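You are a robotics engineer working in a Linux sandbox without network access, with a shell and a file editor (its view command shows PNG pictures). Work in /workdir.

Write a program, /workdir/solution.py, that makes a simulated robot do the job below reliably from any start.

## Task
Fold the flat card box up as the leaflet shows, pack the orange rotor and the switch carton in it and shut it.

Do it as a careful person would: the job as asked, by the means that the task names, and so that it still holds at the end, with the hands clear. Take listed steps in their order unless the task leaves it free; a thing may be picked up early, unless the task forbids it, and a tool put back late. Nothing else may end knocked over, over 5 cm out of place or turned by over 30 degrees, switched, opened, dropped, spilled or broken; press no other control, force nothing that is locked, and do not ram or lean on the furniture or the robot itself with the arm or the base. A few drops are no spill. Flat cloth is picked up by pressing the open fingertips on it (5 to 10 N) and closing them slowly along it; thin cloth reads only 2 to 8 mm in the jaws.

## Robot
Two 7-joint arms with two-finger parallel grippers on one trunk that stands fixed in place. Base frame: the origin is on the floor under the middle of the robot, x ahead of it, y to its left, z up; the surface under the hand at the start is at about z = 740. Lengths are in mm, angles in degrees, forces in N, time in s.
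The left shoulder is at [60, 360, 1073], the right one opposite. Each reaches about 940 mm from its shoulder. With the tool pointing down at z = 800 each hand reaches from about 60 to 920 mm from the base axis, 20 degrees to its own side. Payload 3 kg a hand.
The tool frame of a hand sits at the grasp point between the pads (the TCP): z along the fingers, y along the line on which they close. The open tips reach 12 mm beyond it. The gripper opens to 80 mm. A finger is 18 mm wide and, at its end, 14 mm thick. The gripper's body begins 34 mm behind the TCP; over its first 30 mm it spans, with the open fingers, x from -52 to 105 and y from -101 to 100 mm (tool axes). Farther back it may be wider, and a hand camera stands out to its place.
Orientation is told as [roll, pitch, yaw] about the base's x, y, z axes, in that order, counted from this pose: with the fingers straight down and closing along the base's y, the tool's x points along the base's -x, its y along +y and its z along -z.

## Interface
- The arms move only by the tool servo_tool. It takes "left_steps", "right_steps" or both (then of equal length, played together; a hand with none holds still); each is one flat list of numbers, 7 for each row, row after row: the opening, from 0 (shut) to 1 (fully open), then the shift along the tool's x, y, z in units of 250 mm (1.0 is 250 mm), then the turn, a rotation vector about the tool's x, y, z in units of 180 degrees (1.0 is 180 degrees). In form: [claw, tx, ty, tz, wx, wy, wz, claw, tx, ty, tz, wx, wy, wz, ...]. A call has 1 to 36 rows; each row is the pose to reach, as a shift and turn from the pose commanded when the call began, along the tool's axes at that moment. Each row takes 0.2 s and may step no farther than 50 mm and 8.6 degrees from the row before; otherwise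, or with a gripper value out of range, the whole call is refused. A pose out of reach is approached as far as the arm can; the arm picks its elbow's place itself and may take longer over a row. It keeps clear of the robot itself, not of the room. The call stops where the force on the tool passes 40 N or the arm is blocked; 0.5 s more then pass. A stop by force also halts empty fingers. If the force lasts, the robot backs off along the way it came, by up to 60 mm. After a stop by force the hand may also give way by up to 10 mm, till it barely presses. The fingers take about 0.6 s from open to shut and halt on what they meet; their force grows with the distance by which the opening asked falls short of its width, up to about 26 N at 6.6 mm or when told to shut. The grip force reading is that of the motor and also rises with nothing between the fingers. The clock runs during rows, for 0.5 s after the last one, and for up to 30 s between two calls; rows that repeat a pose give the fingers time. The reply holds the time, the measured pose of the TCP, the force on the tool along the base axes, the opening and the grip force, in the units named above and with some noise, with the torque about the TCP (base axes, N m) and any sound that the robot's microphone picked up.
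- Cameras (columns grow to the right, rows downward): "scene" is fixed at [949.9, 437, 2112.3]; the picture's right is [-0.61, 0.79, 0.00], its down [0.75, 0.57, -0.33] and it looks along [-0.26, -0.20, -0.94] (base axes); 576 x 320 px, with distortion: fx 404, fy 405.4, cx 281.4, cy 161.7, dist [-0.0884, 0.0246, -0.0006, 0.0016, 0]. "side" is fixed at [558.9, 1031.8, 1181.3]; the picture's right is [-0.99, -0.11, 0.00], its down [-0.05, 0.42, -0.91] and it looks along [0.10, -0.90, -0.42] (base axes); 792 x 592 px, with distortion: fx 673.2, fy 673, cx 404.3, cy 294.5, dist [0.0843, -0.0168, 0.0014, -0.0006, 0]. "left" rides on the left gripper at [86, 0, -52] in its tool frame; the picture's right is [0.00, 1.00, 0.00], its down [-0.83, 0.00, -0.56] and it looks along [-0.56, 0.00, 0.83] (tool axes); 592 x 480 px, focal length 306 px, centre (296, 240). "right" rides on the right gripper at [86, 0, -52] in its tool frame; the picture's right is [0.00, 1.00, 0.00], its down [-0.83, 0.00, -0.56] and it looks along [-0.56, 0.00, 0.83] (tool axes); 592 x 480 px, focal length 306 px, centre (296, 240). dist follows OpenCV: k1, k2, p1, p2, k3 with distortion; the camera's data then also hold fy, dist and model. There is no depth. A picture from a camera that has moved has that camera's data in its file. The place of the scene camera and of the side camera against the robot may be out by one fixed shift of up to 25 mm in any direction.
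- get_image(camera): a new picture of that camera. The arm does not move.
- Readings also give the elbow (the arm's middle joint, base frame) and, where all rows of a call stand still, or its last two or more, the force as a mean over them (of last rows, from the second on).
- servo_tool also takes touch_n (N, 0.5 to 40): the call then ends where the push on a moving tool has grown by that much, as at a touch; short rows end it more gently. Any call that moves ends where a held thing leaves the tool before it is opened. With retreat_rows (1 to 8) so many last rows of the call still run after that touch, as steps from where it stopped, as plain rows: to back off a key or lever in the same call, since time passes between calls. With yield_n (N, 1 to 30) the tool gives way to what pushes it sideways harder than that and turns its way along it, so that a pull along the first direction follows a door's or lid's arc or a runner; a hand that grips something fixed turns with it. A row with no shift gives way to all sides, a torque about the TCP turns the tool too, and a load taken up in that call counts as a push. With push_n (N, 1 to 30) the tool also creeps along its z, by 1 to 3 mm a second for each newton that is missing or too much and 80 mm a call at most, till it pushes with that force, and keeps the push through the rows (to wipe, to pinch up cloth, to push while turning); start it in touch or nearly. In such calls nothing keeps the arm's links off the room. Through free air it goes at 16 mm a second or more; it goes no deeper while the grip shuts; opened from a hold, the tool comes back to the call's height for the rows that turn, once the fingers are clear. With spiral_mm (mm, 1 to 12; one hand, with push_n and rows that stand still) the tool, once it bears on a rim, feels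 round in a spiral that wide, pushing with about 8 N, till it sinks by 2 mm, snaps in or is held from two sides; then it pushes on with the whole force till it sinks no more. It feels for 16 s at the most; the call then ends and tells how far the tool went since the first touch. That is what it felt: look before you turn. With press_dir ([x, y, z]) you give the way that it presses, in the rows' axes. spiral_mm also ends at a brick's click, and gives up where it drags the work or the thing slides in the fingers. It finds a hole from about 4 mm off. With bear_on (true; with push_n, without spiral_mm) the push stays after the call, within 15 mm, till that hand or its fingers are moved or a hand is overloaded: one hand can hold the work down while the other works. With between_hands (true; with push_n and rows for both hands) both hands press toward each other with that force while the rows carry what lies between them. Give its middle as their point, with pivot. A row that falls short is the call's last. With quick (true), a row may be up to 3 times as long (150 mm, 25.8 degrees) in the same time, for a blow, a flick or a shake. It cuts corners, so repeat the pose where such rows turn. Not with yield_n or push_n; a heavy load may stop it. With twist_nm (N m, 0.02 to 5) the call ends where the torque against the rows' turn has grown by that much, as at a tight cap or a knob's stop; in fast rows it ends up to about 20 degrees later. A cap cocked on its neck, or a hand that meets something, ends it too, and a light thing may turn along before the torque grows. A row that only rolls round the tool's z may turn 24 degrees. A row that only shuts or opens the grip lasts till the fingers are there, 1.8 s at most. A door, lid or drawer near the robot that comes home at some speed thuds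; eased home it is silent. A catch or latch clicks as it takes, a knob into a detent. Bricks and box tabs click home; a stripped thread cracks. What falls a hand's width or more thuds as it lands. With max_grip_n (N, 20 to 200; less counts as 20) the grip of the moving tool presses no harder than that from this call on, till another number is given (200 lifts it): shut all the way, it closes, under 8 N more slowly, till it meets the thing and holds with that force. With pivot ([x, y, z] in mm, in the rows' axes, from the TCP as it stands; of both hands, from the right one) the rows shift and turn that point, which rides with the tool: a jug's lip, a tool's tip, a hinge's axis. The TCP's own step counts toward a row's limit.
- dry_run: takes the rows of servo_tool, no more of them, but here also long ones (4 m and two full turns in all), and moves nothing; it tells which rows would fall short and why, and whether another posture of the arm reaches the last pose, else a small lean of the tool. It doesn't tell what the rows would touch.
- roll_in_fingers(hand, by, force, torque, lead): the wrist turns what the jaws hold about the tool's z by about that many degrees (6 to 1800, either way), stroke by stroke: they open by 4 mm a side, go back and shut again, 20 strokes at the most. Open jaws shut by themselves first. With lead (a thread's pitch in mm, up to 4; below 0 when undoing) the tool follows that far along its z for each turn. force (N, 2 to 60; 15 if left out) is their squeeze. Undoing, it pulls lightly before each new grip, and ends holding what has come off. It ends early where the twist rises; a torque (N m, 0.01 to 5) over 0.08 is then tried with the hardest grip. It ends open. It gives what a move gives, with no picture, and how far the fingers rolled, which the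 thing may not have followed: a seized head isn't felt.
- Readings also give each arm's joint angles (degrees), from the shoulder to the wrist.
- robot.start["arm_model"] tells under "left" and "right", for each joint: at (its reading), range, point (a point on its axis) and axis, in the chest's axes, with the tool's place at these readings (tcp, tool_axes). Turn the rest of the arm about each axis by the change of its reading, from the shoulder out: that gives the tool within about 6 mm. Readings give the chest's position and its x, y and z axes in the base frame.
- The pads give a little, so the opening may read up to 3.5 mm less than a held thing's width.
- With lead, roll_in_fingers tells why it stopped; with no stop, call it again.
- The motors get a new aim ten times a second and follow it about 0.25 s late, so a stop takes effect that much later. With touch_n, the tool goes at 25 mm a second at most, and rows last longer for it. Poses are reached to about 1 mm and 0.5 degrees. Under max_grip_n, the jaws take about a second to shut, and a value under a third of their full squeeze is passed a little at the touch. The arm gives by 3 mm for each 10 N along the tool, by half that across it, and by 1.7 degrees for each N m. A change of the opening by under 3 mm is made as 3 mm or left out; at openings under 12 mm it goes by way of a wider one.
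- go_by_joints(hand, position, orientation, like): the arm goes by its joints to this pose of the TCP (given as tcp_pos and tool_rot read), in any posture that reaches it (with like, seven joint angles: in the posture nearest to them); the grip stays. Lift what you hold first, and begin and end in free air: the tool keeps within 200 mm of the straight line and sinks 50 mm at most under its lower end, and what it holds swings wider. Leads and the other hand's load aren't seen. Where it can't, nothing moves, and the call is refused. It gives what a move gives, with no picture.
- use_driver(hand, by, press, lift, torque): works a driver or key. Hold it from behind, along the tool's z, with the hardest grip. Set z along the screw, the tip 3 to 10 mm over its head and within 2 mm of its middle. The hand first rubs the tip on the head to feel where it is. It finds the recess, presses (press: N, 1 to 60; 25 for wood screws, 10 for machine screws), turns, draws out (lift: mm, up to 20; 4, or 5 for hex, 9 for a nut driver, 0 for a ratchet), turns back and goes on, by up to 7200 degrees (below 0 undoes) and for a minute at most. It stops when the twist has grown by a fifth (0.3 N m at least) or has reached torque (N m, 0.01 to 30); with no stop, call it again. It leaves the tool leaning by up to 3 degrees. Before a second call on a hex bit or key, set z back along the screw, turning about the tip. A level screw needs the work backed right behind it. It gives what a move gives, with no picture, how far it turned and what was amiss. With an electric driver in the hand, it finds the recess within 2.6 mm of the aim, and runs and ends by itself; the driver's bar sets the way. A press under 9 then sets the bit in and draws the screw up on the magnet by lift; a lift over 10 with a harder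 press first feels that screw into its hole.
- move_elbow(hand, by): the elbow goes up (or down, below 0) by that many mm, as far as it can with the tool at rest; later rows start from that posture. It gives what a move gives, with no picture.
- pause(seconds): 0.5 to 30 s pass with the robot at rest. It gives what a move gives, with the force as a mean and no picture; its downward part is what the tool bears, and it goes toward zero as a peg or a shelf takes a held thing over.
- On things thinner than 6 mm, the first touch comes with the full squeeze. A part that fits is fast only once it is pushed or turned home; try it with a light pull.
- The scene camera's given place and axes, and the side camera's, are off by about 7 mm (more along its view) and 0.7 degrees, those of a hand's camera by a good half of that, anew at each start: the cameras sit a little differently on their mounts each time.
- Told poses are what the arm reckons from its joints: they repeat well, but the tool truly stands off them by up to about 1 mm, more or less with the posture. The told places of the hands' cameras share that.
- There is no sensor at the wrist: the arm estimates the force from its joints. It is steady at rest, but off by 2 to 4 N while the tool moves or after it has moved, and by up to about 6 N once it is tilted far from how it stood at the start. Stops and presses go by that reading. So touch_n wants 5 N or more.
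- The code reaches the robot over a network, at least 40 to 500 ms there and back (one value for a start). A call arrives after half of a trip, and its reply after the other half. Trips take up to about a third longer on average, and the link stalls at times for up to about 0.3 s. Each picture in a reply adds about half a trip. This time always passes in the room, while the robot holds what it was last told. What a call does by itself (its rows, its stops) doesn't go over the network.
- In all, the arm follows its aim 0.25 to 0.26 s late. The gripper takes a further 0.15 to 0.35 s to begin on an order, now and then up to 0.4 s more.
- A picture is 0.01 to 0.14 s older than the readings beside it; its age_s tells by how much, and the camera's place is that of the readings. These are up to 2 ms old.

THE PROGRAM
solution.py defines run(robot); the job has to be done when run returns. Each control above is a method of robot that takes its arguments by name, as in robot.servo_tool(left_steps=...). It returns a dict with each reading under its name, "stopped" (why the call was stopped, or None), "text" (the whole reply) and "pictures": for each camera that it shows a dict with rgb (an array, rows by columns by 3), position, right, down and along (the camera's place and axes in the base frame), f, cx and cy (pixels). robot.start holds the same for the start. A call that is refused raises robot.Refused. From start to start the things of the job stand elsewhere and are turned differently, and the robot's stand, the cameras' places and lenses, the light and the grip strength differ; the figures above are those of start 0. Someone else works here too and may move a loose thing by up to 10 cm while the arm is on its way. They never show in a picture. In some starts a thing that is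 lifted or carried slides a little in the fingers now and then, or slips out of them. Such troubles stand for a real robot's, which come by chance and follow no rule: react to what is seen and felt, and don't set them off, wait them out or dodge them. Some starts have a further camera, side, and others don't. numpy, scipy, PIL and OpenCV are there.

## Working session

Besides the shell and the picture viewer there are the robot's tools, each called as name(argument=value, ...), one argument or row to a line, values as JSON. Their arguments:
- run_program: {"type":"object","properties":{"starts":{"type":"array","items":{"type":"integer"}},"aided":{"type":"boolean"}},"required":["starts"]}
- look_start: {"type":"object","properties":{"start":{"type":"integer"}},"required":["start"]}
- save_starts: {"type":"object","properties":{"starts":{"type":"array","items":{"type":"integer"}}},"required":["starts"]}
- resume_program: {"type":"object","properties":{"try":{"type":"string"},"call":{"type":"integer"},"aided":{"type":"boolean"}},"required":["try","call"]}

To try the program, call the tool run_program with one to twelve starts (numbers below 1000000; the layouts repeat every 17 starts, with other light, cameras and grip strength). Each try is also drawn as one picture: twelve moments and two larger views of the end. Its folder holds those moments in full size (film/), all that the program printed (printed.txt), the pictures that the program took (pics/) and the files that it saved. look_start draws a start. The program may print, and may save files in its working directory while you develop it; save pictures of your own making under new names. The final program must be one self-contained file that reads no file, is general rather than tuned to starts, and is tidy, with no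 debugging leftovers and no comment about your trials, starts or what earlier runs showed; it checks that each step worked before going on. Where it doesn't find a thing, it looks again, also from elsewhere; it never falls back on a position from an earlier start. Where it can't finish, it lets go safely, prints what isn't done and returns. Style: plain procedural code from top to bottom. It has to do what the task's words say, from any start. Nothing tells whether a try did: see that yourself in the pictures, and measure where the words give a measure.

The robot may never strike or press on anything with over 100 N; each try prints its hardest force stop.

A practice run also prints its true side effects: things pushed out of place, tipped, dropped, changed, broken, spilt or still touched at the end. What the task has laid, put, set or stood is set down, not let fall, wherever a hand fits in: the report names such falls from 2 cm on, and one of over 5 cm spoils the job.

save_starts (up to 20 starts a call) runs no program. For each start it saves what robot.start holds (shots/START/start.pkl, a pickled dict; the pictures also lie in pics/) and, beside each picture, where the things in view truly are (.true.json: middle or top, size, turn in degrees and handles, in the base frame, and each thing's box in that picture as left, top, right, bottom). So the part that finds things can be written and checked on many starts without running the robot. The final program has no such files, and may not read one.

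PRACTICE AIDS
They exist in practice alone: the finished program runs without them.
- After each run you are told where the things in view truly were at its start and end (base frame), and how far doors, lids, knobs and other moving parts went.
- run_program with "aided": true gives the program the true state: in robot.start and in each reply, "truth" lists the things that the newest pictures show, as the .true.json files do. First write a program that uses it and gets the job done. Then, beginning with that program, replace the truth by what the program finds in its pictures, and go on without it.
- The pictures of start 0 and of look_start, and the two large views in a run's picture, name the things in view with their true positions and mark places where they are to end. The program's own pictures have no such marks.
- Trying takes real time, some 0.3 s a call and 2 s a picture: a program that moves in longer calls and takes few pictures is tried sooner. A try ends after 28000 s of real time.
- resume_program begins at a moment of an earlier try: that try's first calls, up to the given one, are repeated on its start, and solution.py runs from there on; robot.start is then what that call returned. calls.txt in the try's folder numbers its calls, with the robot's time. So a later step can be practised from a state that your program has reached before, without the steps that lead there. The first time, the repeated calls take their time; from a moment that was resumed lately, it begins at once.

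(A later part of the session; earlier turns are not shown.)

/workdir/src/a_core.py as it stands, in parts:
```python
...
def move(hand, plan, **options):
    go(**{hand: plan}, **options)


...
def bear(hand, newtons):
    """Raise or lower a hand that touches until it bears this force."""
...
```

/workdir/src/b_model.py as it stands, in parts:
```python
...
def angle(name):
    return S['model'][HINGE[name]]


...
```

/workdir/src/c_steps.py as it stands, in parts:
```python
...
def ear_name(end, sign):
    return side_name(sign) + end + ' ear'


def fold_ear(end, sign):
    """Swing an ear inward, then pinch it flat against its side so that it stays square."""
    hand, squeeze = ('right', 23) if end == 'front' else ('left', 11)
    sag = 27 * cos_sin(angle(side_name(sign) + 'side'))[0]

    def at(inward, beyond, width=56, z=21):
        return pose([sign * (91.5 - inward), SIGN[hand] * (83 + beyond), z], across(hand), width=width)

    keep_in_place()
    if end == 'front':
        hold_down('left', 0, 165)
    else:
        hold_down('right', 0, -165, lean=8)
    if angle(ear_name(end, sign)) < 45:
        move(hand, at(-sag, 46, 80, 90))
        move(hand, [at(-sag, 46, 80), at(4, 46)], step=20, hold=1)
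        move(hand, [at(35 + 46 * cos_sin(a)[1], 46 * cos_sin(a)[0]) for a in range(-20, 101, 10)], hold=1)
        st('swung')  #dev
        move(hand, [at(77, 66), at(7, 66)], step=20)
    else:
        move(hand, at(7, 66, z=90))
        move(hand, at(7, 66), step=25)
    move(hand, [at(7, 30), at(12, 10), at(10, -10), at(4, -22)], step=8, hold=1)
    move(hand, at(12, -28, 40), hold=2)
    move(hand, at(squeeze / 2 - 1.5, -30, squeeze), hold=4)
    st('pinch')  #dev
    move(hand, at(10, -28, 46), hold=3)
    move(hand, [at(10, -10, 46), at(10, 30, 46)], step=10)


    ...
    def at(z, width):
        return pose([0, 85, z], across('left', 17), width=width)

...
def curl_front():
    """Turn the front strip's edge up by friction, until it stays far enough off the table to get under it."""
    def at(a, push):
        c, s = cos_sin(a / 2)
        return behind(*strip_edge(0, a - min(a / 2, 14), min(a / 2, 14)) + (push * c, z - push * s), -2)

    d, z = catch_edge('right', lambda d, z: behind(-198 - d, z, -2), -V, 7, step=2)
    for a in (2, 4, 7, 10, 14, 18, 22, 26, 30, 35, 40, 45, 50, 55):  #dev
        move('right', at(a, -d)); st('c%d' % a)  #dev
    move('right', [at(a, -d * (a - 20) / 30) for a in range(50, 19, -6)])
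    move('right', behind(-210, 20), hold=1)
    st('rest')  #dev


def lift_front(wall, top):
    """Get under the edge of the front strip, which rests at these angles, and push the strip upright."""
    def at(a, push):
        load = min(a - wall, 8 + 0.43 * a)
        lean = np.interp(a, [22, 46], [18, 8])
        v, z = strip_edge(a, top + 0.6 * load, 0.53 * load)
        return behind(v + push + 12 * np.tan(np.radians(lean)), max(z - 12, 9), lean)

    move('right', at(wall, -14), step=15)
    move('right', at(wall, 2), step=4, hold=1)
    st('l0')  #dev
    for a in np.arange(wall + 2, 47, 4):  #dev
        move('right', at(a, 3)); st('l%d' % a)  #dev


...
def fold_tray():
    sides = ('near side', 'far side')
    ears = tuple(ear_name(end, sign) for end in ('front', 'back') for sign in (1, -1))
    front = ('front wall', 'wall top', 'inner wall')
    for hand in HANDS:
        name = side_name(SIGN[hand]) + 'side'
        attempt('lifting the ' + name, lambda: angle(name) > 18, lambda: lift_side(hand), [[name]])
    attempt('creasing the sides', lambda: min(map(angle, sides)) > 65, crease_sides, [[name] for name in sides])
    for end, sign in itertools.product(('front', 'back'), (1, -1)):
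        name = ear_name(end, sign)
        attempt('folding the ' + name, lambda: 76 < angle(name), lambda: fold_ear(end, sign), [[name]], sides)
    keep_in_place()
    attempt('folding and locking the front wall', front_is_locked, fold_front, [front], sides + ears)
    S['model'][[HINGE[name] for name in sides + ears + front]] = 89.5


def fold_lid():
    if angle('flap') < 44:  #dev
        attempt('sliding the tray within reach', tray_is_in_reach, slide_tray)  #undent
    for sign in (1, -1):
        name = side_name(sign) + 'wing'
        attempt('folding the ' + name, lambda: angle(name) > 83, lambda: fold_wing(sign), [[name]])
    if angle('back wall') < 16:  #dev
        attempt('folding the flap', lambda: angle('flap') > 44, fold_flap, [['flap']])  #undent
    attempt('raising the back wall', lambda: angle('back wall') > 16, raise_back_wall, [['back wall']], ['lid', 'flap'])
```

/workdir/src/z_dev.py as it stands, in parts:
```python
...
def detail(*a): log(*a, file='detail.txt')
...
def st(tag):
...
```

resume_program(
  try="065_start22",
  call=231,
  aided=true,
)

```text
start 22: the program ran to its end; ended at 728 s after 223 calls; force stops 0; side effects: none; picture: runs/068_start22/film.png
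truly, at the start (base frame, mm): flat card box middle [746.0, 295.0, 741.0], turned 17.0 degrees; orange rotor middle [747.0, -68.0, 749.0], turned -125.0 degrees; flat card box inside top [745.0, 296.0, 743.0], turned 17.0 degrees; switch carton middle [609.0, -36.0, 749.0], turned -30.0 degrees; flat card box left back ear middle [600.0, 368.0, 741.0], turned to 0.0 degrees (shut 90.0, open 0.0); flat card box left side middle [633.0, 260.0, 741.0], turned to 0.0 degrees (shut 90.0, open 0.0); flat card box left lid wing middle [577.0, 478.0, 741.0], turned to 0.0 degrees (shut 90.0, open 0.0); flat card box left front ear middle [666.0, 153.0, 741.0], turned to -0.0 degrees (shut 90.0, open 0.0); flat card box back wall middle [713.0, 403.0, 741.0], turned to -0.0 degrees (shut 90.0, open 0.0); flat card box lid middle [681.0, 506.0, 741.0], turned to 0.0 degrees (shut 90.0, open 0.0); flat card box front wall middle [779.0, 186.0, 741.0], turned to -0.0 degrees (shut 90.0, open 0.0); flat card box wall top middle [788.0, 158.0, 741.0], turned to -0.0 degrees (shut 90.0, open 0.0); flat card box lid flap middle [651.0, 605.0, 741.0], turned to 0.0 degrees (shut 90.0, open 0.0)
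truly, at the end (base frame, mm): flat card box middle [598.0, 145.0, 742.0], turned 1.0 degrees; orange rotor middle [758.0, -88.0, 749.0], turned -125.0 degrees; flat card box inside top [598.0, 146.0, 743.0], turned 1.0 degrees; switch carton middle [660.0, -160.0, 749.0], turned -27.0 degrees; flat card box inner wall middle [601.0, -14.0, 768.0], turned to 0.9 degrees (shut 90.0, open 0.0); flat card box left front ear middle [530.0, 56.0, 774.0], turned to 81.5 degrees (shut 90.0, open 0.0); flat card box right front ear middle [670.0, 58.0, 775.0], turned to 80.5 degrees (shut 90.0, open 0.0); flat card box wall top middle [600.0, 3.0, 744.0], turned to 53.4 degrees (shut 90.0, open 0.0); flat card box front wall middle [600.0, 31.0, 741.0], turned to 0.0 degrees (shut 90.0, open 0.0); flat card box lid middle [594.0, 366.0, 741.0], turned to 0.0 degrees (shut 90.0, open 0.0); flat card box lid flap middle [592.0, 469.0, 742.0], turned to 0.0 degrees (shut 90.0, open 0.0); flat card box left lid wing middle [486.0, 367.0, 742.0], turned to 0.1 degrees (shut 90.0, open 0.0); flat card box right lid wing middle [701.0, 371.0, 742.0], turned to 0.0 degrees (shut 90.0, open 0.0); flat card box left side middle [500.0, 143.0, 767.0], turned to 75.8 degrees (shut 90.0, open 0.0); flat card box right side middle [696.0, 146.0, 767.0], turned to 74.8 degrees (shut 90.0, open 0.0); flat card box back wall middle [596.0, 258.0, 741.0], turned to -0.0 degrees (shut 90.0, open 0.0)
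truly, parts that move: flat card box left back ear turns from 90 (shut) to 0 (open) degrees: 0 at the start, 0 to 97.2 on the way, 89.2 at the end; flat card box left side turns from 90 (shut) to 0 (open) degrees: 0 at the start, 0 to 92 on the way, 75.8 at the end; flat card box left lid wing turns from 90 (shut) to 0 (open) degrees: 0 at the start, 0 to 0.1 on the way, 0.1 at the end; flat card box left front ear turns from 90 (shut) to 0 (open) degrees: -0 at the start, -0 to 83.9 on the way, 81.5 at the end; flat card box back wall turns from 90 (shut) to 0 (open) degrees: -0 at the start, -0.1 to 8.4 on the way, -0 at the end; flat card box lid turns from 90 (shut) to 0 (open) degrees: 0 at the start, 0 to 0.1 on the way, 0 at the end; flat card box front wall turns from 90 (shut) to 0 (open) degrees: -0 at the start, -1.4 to 10.8 on the way, 0 at the end; flat card box wall top turns from 90 (shut) to 0 (open) degrees: -0 at the start, -0.2 to 107.8 on the way, 53.4 at the end
Not done: folding and locking the front wall, and all that follows it.
```

```bash
cd /workdir; cat > dev/F <<'EOF'
#!/bin/bash
# F try [lines]: compact right-hand detail
cat /workdir/runs/$1/detail.txt | sed -E 's/#[0-9]+ t=[0-9]+ //; s/L [-0-9. ]+F [-0-9 ]+w[0-9]+ //; s/sw[-0-9\/]+ //; s/(Ns|Fs|NF|FF|NB|FB)=[0-9]+ ?//g' | head -${2:-60}
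EOF
chmod +x dev/F; dev/F $(ls runs | tail -1) 62
```

```text
ears held R -1 -213 129.8 F 1 0 0 | 1 0 y2 
 table 0.5 sag 0.3 R 1 -215 0.8 F 1 -1 0 | 2 0 y1 
 creep d0 z-0.0 R 0 -210 0.9 F -1 -1 2 | 2 0 y1 
 creep d-2 z-0.0 R 0 -210 0.9 F 0 -4 2 | 2 0 y1 
 creep d-4 z-0.0 R 0 -210 1.0 F -2 -8 3 | 2 0 y1 
 creep d-6 z-0.0 R 1 -210 0.8 F -3 -10 4 | 2 0 y2 
c2 R 1 -209 1.0 F -2 -10 2 | 2 1 y2 
c4 R 1 -209 2.2 F 1 -8 0 | 2 1 y2 
c7 R 1 -209 4.8 F 2 -8 -1 | 2 1 y2 wt=2 iw=2
c10 R 1 -208 7.8 F 1 -8 0 | 2 1 y1 wt=3 iw=3
c14 R 1 -207 10.9 F 0 -8 0 | 2 1 y2 fw=1 wt=4 iw=4
c18 R 1 -207 15.6 F 1 -8 -1 | 2 2 y2 wt=6 iw=6
c22 R 1 -206 18.5 F 1 -9 -1 | 2 2 y2 fw=2 wt=8 iw=7
c26 R 1 -205 21.8 F 1 -10 1 | 2 2 y2 wt=9 iw=9
c30 R 1 -203 25.7 F 0 -9 1 | 2 2 y2 wt=12 iw=11
c35 R 1 -200 30.4 F 1 -10 2 | 3 2 y2 wt=14 iw=14
c40 R 1 -198 34.2 F 1 -9 2 | 3 3 y2 wt=19 iw=15
c45 R 1 -194 38.4 F 1 -9 3 | 3 3 y2 fw=0 wt=27
c50 R 2 -190 42.2 F 1 -8 5 | 3 3 y2 wt=33
c55 R 2 -186 45.8 F 2 -6 4 | 3 3 y2 wt=38
rest R 1 -222 19.7 F 1 1 -1 | 3 3 y2 wt=15 iw=1
l0 R 1 -202 5.1 F 0 -1 1 | 3 3 y2 
l2 R 1 -202 5.1 F 0 -4 2 | 3 3 y2 
l6 R 1 -197 17.2 F -1 -4 1 | 3 3 y2 wt=24 iw=5
l10 R 1 -192 28.1 F -1 -3 0 | 3 3 y2 fw=3 wt=28 iw=7
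l14 R 1 -186 38.1 F 0 -2 0 | 3 3 y2 fw=6 wt=33 iw=9
l18 R 1 -181 45.6 F 1 -1 0 | 3 3 y1 t1 fw=8 wt=35 iw=11
l22 R 1 -175 52.6 F 1 -2 0 | 3 3 y1 t1 fw=9 wt=39 iw=12 bw=1
l26 R 1 -170 59.3 F 2 -2 0 | 3 3 y1 t2 wt=44
l30 R 0 -163 65.4 F 0 -2 -1 | 3 3 y1 t3 fw=10 wt=51 bw=3
l34 R 0 -156 71.2 F -1 -3 1 | 3 3 y1 t4 wt=57
l38 R 0 -148 76.1 F 0 -1 -1 | 3 3 y1 t4 wt=66 iw=11 bw=4
l42 R 0 -141 80.0 F -1 -1 0 | 3 4 y1 t5 wt=73
l46 R 0 -133 84.0 F 1 -3 -1 | 3 4 y1 t6 wt=81 bw=6
psi25 R 0 -77 59.0 F -1 0 2 w42 | 3 3 y1 t1 fw=-1 wt=48 iw=0 bw=1
B z30 w38 R 0 -68 30.7 F 1 1 0 w38 gap20 block-body | 3 4 y1 
B z24 w30 R 0 -72 23.9 F 1 1 0 w30 gap21 block-body | 3 4 y1 
B z15 w27 R 0 -74 15.1 F 1 1 1 w27 | 3 4 y1 
B z14 w22 R 1 -76 13.5 F 0 2 0 w22 | 0 4 y1 fw=0 bw=0
B z14 w17 R 1 -78 13.5 F 0 2 0 w17 | 0 4 y1 
B z13 w13 R 1 -80 12.3 F 0 1 -1 w13 | 0 4 y1 
B z8 w13 R 1 -81 7.6 F 0 1 0 w13 | 0 4 y1 
z15 w13.0 R 1 -81 14.5 F 2 1 -1 w13 | 0 4 y1 
z15 w7.5 R 1 -81 14.4 F 2 1 -1 w7 | 0 4 y1 
z0 w7.5 R 1 -81 3.4 F -1 1 7 w7 | 0 4 y1 
z1 w13.0 R 1 -80 3.4 F 0 2 6 w13 | 0 3 y1 
z-1 w13.0 R 1 -80 3.4 F -3 -1 10 w13 | 0 3 y2 
z15 w13.0 R 1 -81 14.1 F 0 0 0 w13 | 0 3 y1 
z15 w6.0 R 1 -81 14.0 F 0 0 0 w6 | 0 3 y1 
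z0 w6.0 R 1 -80 3.4 F -2 -1 8 w6 | 0 3 y1 
z1 w13.0 R 1 -80 3.4 F 0 0 7 w13 | 0 3 y1 
z-1 w13.0 R 1 -80 3.3 F -1 1 10 w13 | 0 3 y1 
z15 w13.0 R 0 -81 14.4 F 1 1 -1 w13 | 0 3 y1 
z15 w8.5 R 0 -81 14.4 F 1 1 -1 w8 | 0 3 y1 
z0 w8.5 R 1 -80 3.5 F -3 -1 9 w8 | 0 3 y1 
z1 w13.0 R 1 -80 3.5 F -2 1 6 w13 | 0 2 y1 
z-1 w13.0 R 1 -80 3.5 F -2 0 10 w13 | 0 2 y1 
z15 w13.0 R 1 -81 14.1 F 1 1 0 w13 | 0 2 y1 
z15 w5.0 R 1 -81 14.0 F 1 1 0 w6 | 0 2 y1 
z0 w5.0 R 1 -81 3.4 F -1 -2 9 w6 | 0 2 y1 
z1 w13.0 R 1 -80 3.4 F 0 0 6 w13 | 0 1 y1 
z-1 w13.0 R 1 -80 3.3 F 0 -1 9 w13 | 0 1 y1 
```

```bash
cd /workdir; grep -n -i "squeeze\|23" dev/steps_055.py | head; python3 - <<'EOF'
def sub(f,a,b,n=1):
    s=open('src/'+f).read(); assert s.count(a)>=1,(f,a); open('src/'+f,'w').write(s.replace(a,b) if n==0 else s.replace(a,b,n))
sub('c_steps.py',"""    hand, squeeze = ('right', 23) if end == 'front' else ('left', 11)
""","""    hand, flat = 'right' if end == 'front' else 'left', angle(ear_name(end, sign)) < 45
    squeeze = 16 if end == 'front' and flat else 11
""")
sub('c_steps.py',"    if angle(ear_name(end, sign)) < 45:\n","    if flat:\n")
sub('c_steps.py',"lambda: 76 < angle(name)","lambda: angle(name) > 83")
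sub('c_steps.py',"""    move('right', at(wall, -14), step=15)
""","""    move('right', at(wall, -14), step=15)
    bear('left', 9)
""")
sub('c_steps.py',"""    for a in (2, 4, 7, 10, 14, 18, 22, 26, 30, 35, 40, 45, 50, 55):  #dev
        move('right', at(a, -d)); st('c%d' % a)  #dev
""","""    move('right', [at(a, -d) for a in (2, 4, 7, 10, 14, 18, 22, 26, 30, 35, 40, 45, 50, 55)], hold=1)
    st('c55')  #dev
""")
EOF
./mk vision 065_start32:164 065_start18:149 065_start22:231
```

```text
55:def squeeze_sides(top=136):
71:def fold_ear(h, s, again=False, wp=23):
```

resume_program(
  try="065_start22",
  call=231,
  aided=true,
)

```text
start 22: the program ran to its end; ended at 652 s after 184 calls; force stops 0; side effects: none; picture: runs/069_start22/film.png
truly, at the start (base frame, mm): flat card box middle [746.0, 295.0, 741.0], turned 17.0 degrees; orange rotor middle [747.0, -68.0, 749.0], turned -125.0 degrees; flat card box inside top [745.0, 296.0, 743.0], turned 17.0 degrees; switch carton middle [609.0, -36.0, 749.0], turned -30.0 degrees; flat card box left back ear middle [600.0, 368.0, 741.0], turned to 0.0 degrees (shut 90.0, open 0.0); flat card box left side middle [633.0, 260.0, 741.0], turned to 0.0 degrees (shut 90.0, open 0.0); flat card box left lid wing middle [577.0, 478.0, 741.0], turned to 0.0 degrees (shut 90.0, open 0.0); flat card box left front ear middle [666.0, 153.0, 741.0], turned to -0.0 degrees (shut 90.0, open 0.0); flat card box back wall middle [713.0, 403.0, 741.0], turned to -0.0 degrees (shut 90.0, open 0.0); flat card box lid middle [681.0, 506.0, 741.0], turned to 0.0 degrees (shut 90.0, open 0.0); flat card box front wall middle [779.0, 186.0, 741.0], turned to -0.0 degrees (shut 90.0, open 0.0); flat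 card box wall top middle [788.0, 158.0, 741.0], turned to -0.0 degrees (shut 90.0, open 0.0); flat card box lid flap middle [651.0, 605.0, 741.0], turned to 0.0 degrees (shut 90.0, open 0.0)
truly, at the end (base frame, mm): flat card box middle [599.0, 160.0, 742.0], turned 1.0 degrees; orange rotor middle [758.0, -88.0, 749.0], turned -125.0 degrees; flat card box inside top [599.0, 162.0, 743.0], turned 1.0 degrees; switch carton middle [660.0, -160.0, 749.0], turned -27.0 degrees; flat card box wall top middle [600.0, 77.0, 795.0], turned to 80.2 degrees (shut 90.0, open 0.0); flat card box front wall middle [600.0, 73.0, 768.0], turned to 89.5 degrees (shut 90.0, open 0.0); flat card box inner wall middle [600.0, 80.0, 770.0], turned to 98.9 degrees (shut 90.0, open 0.0); flat card box left front ear middle [537.0, 76.0, 769.0], turned to 89.6 degrees (shut 90.0, open 0.0); flat card box right front ear middle [663.0, 78.0, 769.0], turned to 89.6 degrees (shut 90.0, open 0.0); flat card box lid middle [595.0, 381.0, 741.0], turned to 0.1 degrees (shut 90.0, open 0.0); flat card box lid flap middle [594.0, 485.0, 742.0], turned to 0.1 degrees (shut 90.0, open 0.0); flat card box left lid wing middle [488.0, 383.0, 742.0], turned to 0.1 degrees (shut 90.0, open 0.0); flat card box right lid wing middle [703.0, 386.0, 742.0], turned to 0.1 degrees (shut 90.0, open 0.0); flat card box left side middle [507.0, 159.0, 768.0], turned to 88.8 degrees (shut 90.0, open 0.0); flat card box right side middle [691.0, 161.0, 768.0], turned to 88.8 degrees (shut 90.0, open 0.0); flat card box back wall middle [597.0, 273.0, 742.0], turned to -0.1 degrees (shut 90.0, open 0.0)
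truly, parts that move: flat card box left back ear turns from 90 (shut) to 0 (open) degrees: 0 at the start, 0 to 105.5 on the way, 89 at the end; flat card box left side turns from 90 (shut) to 0 (open) degrees: 0 at the start, 0 to 92 on the way, 88.8 at the end; flat card box left lid wing turns from 90 (shut) to 0 (open) degrees: 0 at the start, 0 to 0.1 on the way, 0.1 at the end; flat card box left front ear turns from 90 (shut) to 0 (open) degrees: -0 at the start, -0 to 172 on the way, 89.6 at the end; flat card box back wall turns from 90 (shut) to 0 (open) degrees: -0 at the start, -0.5 to 1.5 on the way, -0.1 at the end; flat card box lid turns from 90 (shut) to 0 (open) degrees: 0 at the start, -0.1 to 0.1 on the way, 0.1 at the end; flat card box front wall turns from 90 (shut) to 0 (open) degrees: -0 at the start, -0 to 90.3 on the way, 89.5 at the end; flat card box wall top turns from 90 (shut) to 0 (open) degrees: -0 at the start, -0.2 to 80.4 on the way, 80.2 at the end
Not done: exp, and all that follows it.
```

```bash
cd /workdir; t=$(ls runs | tail -1); cat runs/$t/log.txt | cut -c1-170; dev/F $t 200 | sed -n '/ears held/,$p' | head -45
```

```text
foldifarfrontear #249 t=384 box 595 145 1.0 e -0.7 -0.2 -0.2 Ns=74/74 Fs=73/73 NF=82/82 FF=89/90 NB=88/89 FB=87/89 
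foldinearfrontear #265 t=407 box 596 145 1.3 e -0.6 -0.4 -0.2 NF=89/89 
foldiandlockifrontwall #348 t=546 box 596 156 0.8 e -0.4 -0.9 -0.2 wt=-23/0 iw=26/0 
foldiandlockifrontwall #415 t=652 box 598 160 0.7 e -0.5 -0.4 -0.2 Ns=88/89 Fs=88/89 NF=84/90 FF=84/90 fw=88/90 wt=97/80 iw=90/99 
GIVEUP exp
ears held R 1 -214 129.2 F 0 1 0 | 1 0 y1 
 table 0.5 sag 0.7 R 1 -215 1.0 F 0 -2 2 | 1 0 y1 
 creep d0 z0.4 R 0 -211 1.0 F -1 -3 4 | 1 0 y1 
 creep d-2 z0.4 R 1 -210 1.0 F -2 -6 5 | 1 0 y1 
 creep d-4 z0.4 R 1 -210 1.0 F -3 -10 6 | 2 0 y1 
c55 R 1 -186 45.4 F 1 -6 0 | 2 13 y1 fw=12 wt=13 iw=12
rest R 1 -221 19.8 F 0 0 -1 | 2 13 y1 fw=0 wt=0 iw=-0
l0 R 1 -201 4.8 F 0 0 0 | 2 13 y1 
l2 R 1 -199 5.4 F 0 1 0 | 2 13 y1 
l6 R 1 -196 15.9 F -1 0 0 | 2 13 y1 
l10 R 1 -191 26.8 F 0 1 0 | 2 13 y1 
l14 R 0 -184 37.8 F -1 1 1 | 2 13 y1 
l18 R 0 -180 45.1 F 0 1 1 | 1 13 y1 
l22 R 1 -174 53.3 F 0 1 -1 | 1 13 y1 
l26 R 1 -169 59.7 F 0 0 0 | 1 13 y1 
l30 R 0 -161 66.2 F 1 1 -1 | 1 13 y1 
l34 R 0 -155 71.3 F 1 1 0 | 1 13 y1 
l38 R 0 -147 76.3 F -1 0 1 | 1 14 y1 
l42 R 1 -140 81.2 F 0 1 0 | 1 14 y1 
l46 R 1 -131 84.0 F 0 0 0 | 1 14 y1 
psi25 R 0 -77 59.5 F -1 0 2 w42 | 1 14 y1 
B z30 w38 R 0 -68 31.1 F 1 2 0 w38 | 1 14 y1 
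B z24 w30 R 0 -72 24.1 F 1 2 -1 w30 gap21 block-body | 1 14 y1 
B z15 w27 R 0 -74 14.4 F 0 1 0 w27 | 1 14 y1 
B z14 w22 R 1 -76 13.4 F 1 1 0 w22 | 0 14 y1 
B z14 w17 R 1 -78 13.3 F 1 2 0 w17 | 0 14 y1 
B z13 w13 R 1 -81 12.2 F 0 1 0 w13 | 0 14 y1 
B z8 w13 R 1 -81 7.8 F 0 0 0 w13 | 0 14 y1 
z15 w13.0 R 1 -81 14.2 F 1 2 -1 w13 | 0 14 y1 
z15 w7.5 R 1 -81 14.2 F 1 2 -1 w8 | 0 14 y1 
z0 w7.5 R 1 -80 3.5 F -2 -1 8 w8 | 0 15 y1 
z1 w13.0 R 1 -80 3.5 F 1 1 6 w13 | 1 14 y1 
z-1 w13.0 R 1 -80 3.5 F -1 1 10 w13 | 1 14 y1 
z15 w13.0 R 1 -81 14.0 F 1 1 -2 w13 | 1 13 y1 
z15 w6.0 R 1 -81 14.6 F 1 1 -2 w6 | 1 13 y1 
z0 w6.0 R 1 -81 3.6 F -1 -1 8 w6 | 1 13 y1 
z1 w13.0 R 1 -80 3.6 F 1 0 7 w13 | 1 13 y1 
z-1 w13.0 R 1 -80 3.6 F -1 -2 11 w13 | 1 13 y1 
z15 w13.0 R 1 -81 14.6 F 1 1 0 w13 | 0 13 y1 
z15 w8.5 R 1 -81 14.6 F 1 1 0 w9 | 0 13 y1 
z0 w8.5 R 1 -81 3.6 F -2 -2 9 w9 | 0 13 y1 
z1 w13.0 R 1 -80 3.6 F 0 0 7 w13 | 1 12 y1 
z-1 w13.0 R 1 -80 3.6 F 0 -1 10 w13 | 1 12 y1 
z15 w13.0 R 1 -81 14.6 F 0 1 -1 w13 | 0 12 y1 
z15 w5.0 R 1 -81 14.6 F 0 1 -1 w6 | 0 12 y1 
```

```bash
cd /workdir; dev/F 069_start22 400 | awk '/ears held/{n++} n==2' | cut -c1-110; echo; dev/F 065_start38 400 | sed -n '/psi25/,/foldiandlock/p' | cut -c1-110; echo; dev/F 064_start23 400 | sed -n '/t46/,/foldiandlock/p' | cut -c1-110
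```

```text
ears held R 0 -214 130.1 F 1 0 -1 | 1 1 y1 
 table 0.5 sag 0.4 R 0 -215 0.8 F 2 -2 2 | 1 1 y1 
 creep d0 z0.1 R 0 -210 0.9 F 0 -3 3 | 1 1 y1 
 creep d-2 z0.1 R 0 -210 0.9 F -1 -6 4 | 1 1 y1 
 creep d-4 z0.1 R 0 -210 1.0 F -1 -9 4 | 2 1 y1 
c55 R 0 -186 46.8 F 2 -7 4 | 2 3 y1 wt=36 iw=18
rest R 1 -221 19.9 F 1 1 1 | 2 3 y1 wt=15 iw=5
l0 R 1 -202 4.8 F 0 -1 0 | 2 2 y1 
l2 R 1 -201 5.3 F 0 -4 2 | 2 2 y1 
l6 R 1 -197 16.9 F 0 -2 0 | 2 3 y1 fw=2 wt=21 iw=8
l10 R 0 -192 27.8 F 1 -2 1 | 2 3 y1 fw=7 wt=24 iw=9
l14 R 1 -186 37.5 F -1 -2 0 | 2 3 y1 fw=9 wt=27 iw=11
l18 R 1 -180 45.5 F 1 -2 0 | 2 3 y1 fw=12 wt=30 iw=12
l22 R 0 -174 52.8 F 0 -2 0 | 2 3 y1 t1 fw=14 wt=33 iw=14
l26 R 1 -169 59.4 F -1 -3 1 | 2 3 y1 t1 fw=17 wt=34 iw=15 bw=1
l30 R 1 -162 66.7 F 1 -2 0 | 2 3 y1 t2 fw=21 wt=36
l34 R 1 -155 71.6 F 0 -3 2 | 2 3 y1 t1 fw=26
l38 R 0 -148 76.8 F 1 -3 0 | 2 3 y1 t1 fw=33
l42 R 1 -140 80.7 F 0 -3 0 | 2 3 y1 fw=40
l46 R 1 -132 84.2 F 2 -2 1 | 2 3 y1 fw=46 iw=14 bw=0
psi25 R 1 -77 61.5 F -1 0 5 w42 | 2 4 y1 fw=90 wt=48 iw=15
B z30 w38 R 1 -67 33.3 F 1 2 4 w38 gap20 block-body | 2 4 y1 wt=73 iw=57
B z24 w30 R 0 -70 25.4 F 1 2 3 w30 gap18 block-body | 2 4 y1 wt=74 iw=73
B z15 w27 R 0 -73 15.3 F 1 2 2 w28 | 2 4 y1 iw=84
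B z14 w22 R 1 -76 14.0 F -1 0 2 w21 | 2 3 y1 fw=89 wt=76 iw=90
B z14 w17 R 1 -78 13.4 F 0 0 0 w17 | 2 2 y1 iw=94
B z13 w13 R 1 -80 13.3 F 1 0 3 w15 | 2 1 y1 wt=72 iw=101
B z8 w13 R 1 -80 12.0 F -1 -2 10 w15 | 3 1 y1 
z15 w13.0 R 1 -81 14.1 F 1 0 0 w15 | 2 0 y1 t1 
z15 w7.5 R 0 -81 14.8 F 1 -1 -1 w9 | 2 3 y1 fw=90 wt=71 iw=109
   >> heard: click, click
z0 w7.5 R 2 -79 11.1 F -5 -4 22 w10 | 3 4 y1 wt=80 iw=99
palm 0 R 2 -79 11.2 F 2 0 -1 w16 | 3 4 y1 
home out 15 | 3 4 y1 
== foldiandlockifrontwall box 598 160 0.7 e -0.5 -0.4 -0.2 /89 /89 /90 /90 fw=88/90 wt=97/80 iw=90/99 

psi25 R 0 -76 61.5 F 1 2 6 w42 
B z30 w38 R 0 -67 34.3 F 3 1 6 w38 gap21 block-body 
B z24 w30 R 0 -71 26.9 F 1 3 6 w30 gap20 block-body 
B z15 w27 R 0 -73 17.4 F 1 1 6 w25 
B z14 w22 R 0 -75 15.7 F 0 0 8 w24 
B z14 w17 R 0 -78 16.1 F 0 -1 7 w19 
   >> stopped in row 3 (right hand): the held thing left the tool
B z13 w13 R 0 -81 13.5 F 1 1 1 w13 
   >> heard: click, click
B z8 w13 R 1 -79 11.6 F -2 -1 10 w13 
palm 0 R 0 -78 10.4 F -4 -1 22 w16 
home out -29 
== foldiandlockifrontwall box 497 150 1.5 fw=88 wt=82 iw=106 

t46 R 0 -134 85.0 F 0 -3 0 | 3 2 y2 fw=57 wt=19 iw=8
psi25 R 1 -77 61.4 F 1 -6 0 w42 | 3 2 y2 fw=90 wt=53 iw=11
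B z30 w38 R 1 -67 35.6 F 2 0 5 w39 gap22 block-body | 3 2 y2 wt=96 iw=25
B z24 w30 R 1 -70 28.1 F 0 -2 6 w30 gap19 block-body | 3 3 y2 wt=97 iw=44
   >> stopped in row 3 (right hand): the held thing left the tool
B z15 w27 R 1 -73 18.8 F 0 1 5 w26 | 3 3 y2 iw=57
B z14 w22 R 1 -76 15.6 F -1 -1 5 w24 | 2 1 y2 fw=89 wt=96 iw=64
B z14 w17 R 1 -78 15.9 F 2 0 2 w20 | 2 1 y2 wt=84 iw=81
B z13 w13 R 1 -80 16.3 F 0 2 5 w15 | 2 2 y2 wt=73 iw=99
B z8 w13 R 2 -80 15.8 F -3 -2 14 w15 | 2 2 y2 
z15 w13.0 R 1 -81 15.7 F 0 2 2 w15 | 2 1 y2 
z15 w7.5 R 1 -81 15.7 F 1 1 2 w9 | 2 3 y2 wt=72 iw=109
   >> heard: click, click
z0 w7.5 R 2 -81 10.9 F -7 -6 22 w9 | 2 3 y2 wt=81 iw=99
palm 0 R 1 -81 10.8 F -1 0 -1 w16 | 2 3 y2 iw=98
home out 10 | 2 3 y2 
== foldiandlockifrontwall box 603 147 1.5 e -0.4 -0.4 -0.3 /89 /89 /90 /90 fw=88/90 wt=82/82 iw=107/98 
```

```bash
cd /workdir; head -9 runs/065_start20/log.txt | cut -c1-140; grep -B6 -A3 "row 11" runs/065_start20/detail.txt | cut -c1-130; echo; grep -B7 -A16 "^trouble" runs/065_start38/detail.txt | cut -c1-150; echo; grep -B6 -A12 "^trouble" runs/065_start22/detail.txt | cut -c1-150; grep -h offaim runs/06[5-9]*/log.txt | head
```

```text
surve #16 t=18 box 670 268 -4.2 rotor 862 -50 0 carton 633 -108 139 edge 504
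bringblankintoreach #32 t=45 box 595 219 -1.2 
calib #39 t=52 box 597 217 -0.7 
drawirotorneare #53 t=75 box 597 217 -0.7 rotor 818 -70 181 carton 633 -108 139
TROUBLE drawing the rotor nearer stopped in row 11 (right hand): the force on the tool passed its limit at 40 N
drawirotorneare #63 t=92 box 597 217 -0.7 rotor 817 -69 92 carton 633 -108 139
drawirotorneare #77 t=113 box 597 217 -0.7 rotor 724 -105 2 carton 633 -108 139
movincartoaside #94 t=141 box 597 217 -0.7 rotor 724 -105 2 carton 556 -169 140
bringblankintoplace #108 t=162 box 599 142 0.1 
home out -5 #41 t=58 sw-1/19 
on top #45 t=65 R 279 -262 22.7 F 0 0 4 sw-1/9 
drawn #46 t=68 R 228 -283 22.9 F 0 0 4 sw-1/7 
home out -5 #51 t=75 sw-1/19 
== drawirotorneare #53 t=75 box 597 217 -0.7 rotor 818 -70 181 carton 633 -108 139
on top #57 t=83 R 233 -280 19.9 F 1 -1 3 sw-1/11 
   >> stopped in row 11 (right hand): the force on the tool passed its limit at 40 N 
trouble #58 t=86 R 181 -300 20.2 F 1 0 1 sw-1/11 
home out -5 #61 t=92 sw-1/19 
== drawirotorneare #63 t=92 box 597 217 -0.7 rotor 817 -69 92 carton 633 -108 139

over #320 t=552 R -42 -18 70.0 F 1 0 2 w44 sw-2/13 
set #322 t=556 R -41 -18 9.8 F 1 1 1 w44 sw-2/14 
released #323 t=558 R -41 -18 9.8 F 0 1 2 w51 sw-2/14 
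home out -13 #326 t=564 sw-2/8 
== packicarto #328 t=564 box 497 150 1.0 carton -41 -1 90 
down rotor h 12 #333 t=573 R 327 -305 12.3 F 1 2 2 w62 sw-2/0 
grip ff 0 #334 t=578 R 327 -305 12.1 F 1 2 3 sw-2/1 
trouble #334 t=578 R 327 -305 12.1 F 1 2 3 sw-2/1 
home out -12 #337 t=585 sw-2/7 
== packirotor #339 t=585 box 497 150 1.0 carton -41 0 90 
down rotor h 12 #346 t=596 R 286 -272 12.3 F 1 1 2 w62 sw-2/0 
grip ff 18 #347 t=601 R 286 -272 12.7 F 1 1 5 w27 sw-2/0 
over #350 t=607 R 34 28 77.2 F 1 1 2 w27 sw-2/16 
set #352 t=611 R 35 28 15.5 F 1 2 4 w27 sw-2/16 
released #353 t=613 R 35 28 15.2 F 1 2 3 w34 sw-2/16 
home out -11 #356 t=618 sw-2/8 
== packirotor #358 t=618 box 497 150 1.0 rotor 34 29 90 carton -41 -0 92 
anchor #364 t=628 R -1 -78 63.0 F -1 4 22 sw-1/46 
under #366 t=635 L 0 291 58.0 F 0 3 2 R -1 -78 63.0 F -1 5 22 sw4/46 
up #368 t=645 L 1 54 126.5 F 1 3 4 R -1 -78 63.0 F -1 4 22 sw5/46 
clamp #373 t=655 L 1 57 64.9 F -1 2 2 w80 R -2 -148 82.9 F 0 1 5 sw8/45 
f105 #375 t=662 L 1 57 65.1 F 0 5 2 w80 R 0 -71 90.7 F 0 -4 3 sw8/29 
g159 #376 t=664 L 0 53 64.3 F -2 3 1 w80 R 0 -73 79.0 F 0 -3 4 sw8/30 
g163 #377 t=666 L 0 53 61.9 F 1 4 2 w80 R 0 -75 69.9 F 0 -2 4 sw7/31 

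grip ff 22 #54 t=80 R 144 -308 11.5 F 0 0 0 w27 sw0/-11 
released #58 t=85 R 153 -327 11.7 F 0 0 0 w34 sw0/-11 
home out 1 #63 t=92 sw0/2 
== movinrotoraside #65 t=92 box 596 235 1.5 rotor 757 -88 100 carton 604 -31 150
down carton h 5 #70 t=101 R 7 -272 5.1 F 0 1 0 w70 sw0/-11 
grip ff 15 #71 t=104 R 7 -272 4.9 F 0 1 0 sw0/-11 
trouble #71 t=104 R 7 -272 4.9 F 0 1 0 sw0/-11 
home out 1 #74 t=111 sw0/2 
== movincartoaside #76 t=111 box 596 235 1.5 rotor 757 -88 100 carton 609 -37 150
down carton h 5 #83 t=122 R -38 -341 5.6 F 1 1 0 w70 sw0/-9 
grip ff 22 #84 t=124 R -38 -341 5.1 F 1 1 0 w44 sw0/-9 
released #88 t=130 R 54 -397 4.9 F 1 1 0 w51 sw0/-12 
home out 1 #93 t=138 sw0/1 
== movincartoaside #95 t=138 box 596 235 1.5 rotor 757 -88 100 carton 660 -161 153
drag0 #103 t=150 L -1 231 4.7 F -4 -1 9 w40 R 0 -159 5.0 F -3 -1 7 w40 sw3/5 
drag1 #104 t=153 L 1 223 4.5 F -1 5 9 w40 R -1 -168 4.9 F -2 4 7 w40 sw4/6 
home out 2 #107 t=157 sw1/2 
== bringblankintoplace #109 t=157 box 596 143 0.6 
hold #116 t=168 L 160 12 28.6 F 0 1 -1 R -11 -36 6.2 F -5 -3 20 w80 sw11/12 
offaim left [ 0.2 -0.1 -3.3]
```

```bash
cd /workdir; ls; ls src dev; wc -l src/*; cat mk
```

```text
dev
mk
pics
runs
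shots
solution.py
src
start0
dev:
D
F
L
arm.py
b_truth.py
chk.py
kin.py
lay.py
lib.py
m.png
m0.png
m1.png
mk
mock.py
mont.py
ortho.py
sides
steps.py
steps_055.py
summ.py
vis.py

src:
a_core.py
b_model.py
b_vision.py
c_steps.py
d_items.py
extra.py
z_dev.py
  256 src/a_core.py
  340 src/b_model.py
  105 src/b_vision.py
  485 src/c_steps.py
  189 src/d_items.py
    3 src/extra.py
   99 src/z_dev.py
 1477 total
#!/usr/bin/env python3
# mk truth|vision [run call]
import sys,glob,re
kind=sys.argv[1]
parts=['a_core','b_model','b_vision','c_steps','d_items']
s='\n'.join(open('/workdir/src/%s.py'%p).read() for p in parts)
if len(sys.argv)>2 and sys.argv[2]=='final':
    s='\n'.join(l[4:].replace('  #undent','') if l.endswith('#undent') else l for l in s.split('\n') if not l.endswith('#dev'))
else:
    s+=open('/workdir/src/z_dev.py').read()
    tab={}
    for arg in sys.argv[2:]:
        t,c=arg.split(':'); d='/workdir/runs/'+t
        l=[l for l in open(d+'/states.txt') if l.startswith(c+' ')][0]
        clock=[float(x.split()[1]) for x in open(d+'/calls.txt') if x.split()[0]==c][0]
        tab[clock]='(%s, %s)'%(c,l.split(' ',1)[1].strip())
    s+='\nfrom numpy import array\nRESUMES={%s}\n'%', '.join('%s: %s'%kv for kv in tab.items())
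    import os
    if os.path.exists('/workdir/src/extra.py'): s+=open('/workdir/src/extra.py').read()
open('/workdir/solution.py','w').write(s)
compile(s,'s','exec')
```

```bash
cd /workdir; cat src/a_core.py
```

```text
"""Fold the flat card box up, pack the rotor and the switch carton in it, and shut it.

Units are mm, degrees and N. Most points are given in the box frame: its origin
lies on the table under the middle of the box's floor, U runs across the box away
from the robot, V toward the lid and Z up. "Near" and "far" are -U and +U.
"""
import itertools
import re

import cv2
import numpy as np
from scipy.spatial.transform import Rotation

TABLE = 740.0
U, V, Z = np.eye(3)
HANDS = ('left', 'right')
SIGN = {'left': 1, 'right': -1}
SHOULDER = {'left': np.array([60.0, 360.0, 1073.0]), 'right': np.array([60.0, -360.0, 1073.0])}
DOWN = np.diag([-1.0, 1.0, -1.0])   # fingers down, closing along V
TIP = (0, 0, 12)                    # points of the tool: between the fingertips,
HEEL = (9, 0, 12)                   # the tips' edge on the camera's side
TOE = (-9, 0, 12)                   # and their edge on the other side
ELBOW_OUT = [-50, 22, 60, 138, -25, 45, -62]    # a posture of the left arm that leaves room for the right

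S = {}                              # what is known of the robot and the box


class Trouble(Exception):
    """A move did not go as planned; the step may be tried again."""


class GiveUp(Exception):
    """The job cannot be finished."""


# ---------------------------------------------------------------- geometry

def cos_sin(angle):
    return np.cos(np.radians(angle)), np.sin(np.radians(angle))


def turn(axis, angle):
    return cv2.Rodrigues(np.radians(angle) * np.asarray(axis, float))[0]


def ray(angle):
    """Unit vector at this angle from V toward Z."""
    return np.array([0.0, *cos_sin(angle)])


def along(lean=0):
    """Fingers down and closing along V, their tips swung toward +V by lean."""
    return turn(U, lean) @ DOWN


def across(hand, lean=0):
    """Fingers down and closing along U, the hand leaning toward its own arm."""
    return turn(U, -SIGN[hand] * lean) @ turn(Z, -SIGN[hand] * 90) @ DOWN


def flank(rot, toward):
    """The tip corner of shut fingers that leads when they move this way."""
    return (9, 12 * np.sign(rot[:, 1] @ toward), 12)


def set_box(x, y, yaw):
    S['box'] = np.array([x, y, yaw], float)
    S['origin'], S['axes'] = np.array([x, y, TABLE]), turn(Z, yaw)


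def in_box(point):
    return S['axes'].T @ (np.asarray(point, float) - S['origin'])


def place(point, rot, tip=TIP, width=None):
    """Waypoint that puts a point of the tool at a point of the base frame."""
    return np.asarray(point, float) - rot @ np.asarray(tip, float), rot, width


def pose(point, rot, tip=TIP, width=None):
    """Waypoint that puts a point of the tool at a point of the box frame."""
    return place(S['origin'] + S['axes'] @ np.asarray(point, float), S['axes'] @ rot, tip, width)


def stretch(waypoint):
    """How far the right wrist's centre is from its shoulder at this waypoint; 715 mm is the arm's limit."""
    fingers = waypoint[1][:, 2]
    arm = waypoint[0] - 207 * fingers - SHOULDER['right']
    return np.hypot(arm @ fingers, np.linalg.norm(np.cross(arm, fingers)) - 88)


# ---------------------------------------------------------------- moving

def note(reply):
    if 'left_tcp_pos' in reply:
        S['reply'] = reply
    S['clicks'] += sum(line.count('click') for line in reply['text'].split('\n') if 'heard' in line)
    dev_note(reply)  #dev
    return reply


def measured(hand):
    reply = S['reply']
    rot = Rotation.from_euler('xyz', reply[hand + '_tool_rot'], degrees=True).as_matrix() @ DOWN
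    return np.array(reply[hand + '_tcp_pos'], float), rot


def opening(hand):
    return S['reply'][hand + '_gripper_width']


def is_off_aim(hand):
    (position, rot), aim = measured(hand), S['aim'][hand]
    return np.linalg.norm(position - aim[0]) > 2.5 or np.abs(rot - aim[1]).max() > 0.025


def aim_at_measured(hand):
    S['aim'][hand] = (*measured(hand), S['aim'][hand][2])


def tare(hand):
    S['tare'][hand] = np.array(S['reply'][hand + '_wrist_force'], float)


def force(hand):
    """Force on the tool since the last tare, along the box's axes."""
    return S['axes'].T @ (np.array(S['reply'][hand + '_wrist_force']) - S['tare'][hand])


def split(plans, step):
    """Cut the hands' waypoints into rows that the robot accepts, in step with each other."""
    now = {hand: S['aim'][hand] for hand in plans}
    tracks = {hand: [] for hand in plans}
    for i in range(max(len(plan) for plan in plans.values())):
        legs, count = {}, 1
        for hand, plan in plans.items():
            goal = [old if new is None else new for old, new in zip(now[hand], plan[min(i, len(plan) - 1)])]
            shift = goal[0] - now[hand][0]
            twist = Rotation.from_matrix(now[hand][1].T @ goal[1]).as_rotvec()
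            count = max(count, np.linalg.norm(shift) / step, np.degrees(np.linalg.norm(twist)) / 8)
            legs[hand], now[hand] = (now[hand][0], now[hand][1], shift, twist, goal[2]), tuple(goal)
        count = int(np.ceil(count - 1e-6))
        for hand, (start, rot, shift, twist, width) in legs.items():
            for part in np.arange(1, count + 1) / count:
                tracks[hand].append((start + part * shift, rot @ Rotation.from_rotvec(part * twist).as_matrix(), width))
    return tracks


def as_rows(hand, track):
    start, axes, _ = S['aim'][hand]
    rows = []
    for position, rot, width in track:
        rows += [width / 80, *(axes.T @ (position - start) / 250), *(Rotation.from_matrix(axes.T @ rot).as_rotvec() / np.pi)]
    return [float(value) for value in rows]


def go(left=None, right=None, step=40.0, hold=0, **options):
    """Move one or both hands through waypoints (position, axes, opening; None keeps one)."""
    plans = {hand: plan if isinstance(plan, list) else [plan]
             for hand, plan in zip(HANDS, (left, right)) if plan is not None}
    tracks = {hand: track + track[-1:] * hold for hand, track in split(plans, step).items()}
    for first in range(0, max(len(track) for track in tracks.values()), 36):
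        rows = {hand + '_steps': as_rows(hand, track[first:first + 36]) for hand, track in tracks.items()}
        reply = note(S['robot'].servo_tool(**rows, **options))
        if reply['stopped']:
            found = re.search(r'row (\d+)', reply['stopped'])
            done = first + (int(found.group(1)) - 1 if found else 0)
            rest = {hand: tracks[hand][done:] if hand in tracks else [S['aim'][hand]] for hand in HANDS}
            S['aim'] = {hand: (*measured(hand), rest[hand][0][2]) for hand in HANDS}
            if 'held thing left' not in reply['stopped']:
                raise Trouble(reply['stopped'].split(' (the readings')[0])
            return go(**rest, **options)    # springy card left the fingers: go on, and restore the other hand's push
        S['aim'].update({hand: track[first:first + 36][-1] for hand, track in tracks.items()})
        short = [hand for hand in tracks if hand + ' hand out of reach' in reply['text'] and is_off_aim(hand)]
        for hand in short:
            aim_at_measured(hand)
        if short:
            raise Trouble('a pose is out of reach')


def move(hand, plan, **options):
    go(**{hand: plan}, **options)


def shift(hand, by, width=None, **options):
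    move(hand, (S['aim'][hand][0] + S['axes'] @ np.asarray(by, float), None, width), **options)


def set_jaws(hand, width, hold=3, **options):
    move(hand, (None, None, width), hold=hold, **options)


def raised(hand, height):
    """Waypoint straight above where the hand is aimed, at least this high over the table."""
    position = S['aim'][hand][0].copy()
    position[2] = max(position[2], TABLE + height)
    return position, None, None


def press(hand, point, rot, tip, newtons):
    """Set the tool down on a point of the box and bear on it with this force."""
    point = np.asarray(point, float)
    move(hand, pose(point + 6 * Z, rot, tip), step=20, hold=2)
    tare(hand)
    move(hand, pose(point - newtons / 6 * Z - newtons / 14 * U, rot, tip), step=3, hold=1)
    bear(hand, newtons)


def bear(hand, newtons):
    """Raise or lower a hand that touches until it bears this force."""
    for _ in range(5):
        excess = force(hand)[2] - newtons
        if abs(excess) < 3:
            return
        shift(hand, [0, 0, np.clip(excess / 3.4, -3, 3)], step=2, hold=1)


def within_reach(waypoint):
    """This waypoint of the right hand, drawn toward its shoulder as far as it takes."""
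    position, rot, width = waypoint
    while stretch((position, rot)) > 690:
        position = position + 0.01 * (SHOULDER['right'] - position) * [1, 1, 0]
    return position, rot, width


def home_pose(hand):
    if hand == 'left':
        return pose([0, 255, 190], across(hand), width=80)
    return within_reach(pose([0, -125, 190], across(hand), width=80))


def elbow_out():
    """How far the left elbow stands outside the upright plane through its shoulder and its hand."""
    reach = np.cross(Z, measured('left')[0] - SHOULDER['left'])
    return (np.array(S['reply']['left_elbow']) - SHOULDER['left']) @ reach / np.linalg.norm(reach)


def go_home():
    """Lift both hands off the work and bring them to where their cameras see the whole box."""
    go(**{hand: raised(hand, 130) for hand in HANDS}, step=25)
    go(**{hand: home_pose(hand) for hand in HANDS}, hold=1)
    st('home out %.0f' % elbow_out())  #dev
    for hand in filter(is_off_aim, HANDS):
        log('offaim', hand, measured(hand)[0] - S['aim'][hand][0])  #dev
        aim_at_measured(hand)
    if elbow_out() < -50:
        position, rot, _ = S['aim']['left']
        angles = Rotation.from_matrix(rot @ DOWN.T).as_euler('xyz', degrees=True)
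        try:
            note(S['robot'].go_by_joints(hand='left', position=position.tolist(), orientation=angles.tolist(), like=ELBOW_OUT))
        except S['robot'].Refused:
            log('refused elbow')  #dev
            return
        aim_at_measured('left')
        st('elbow')  #dev
```

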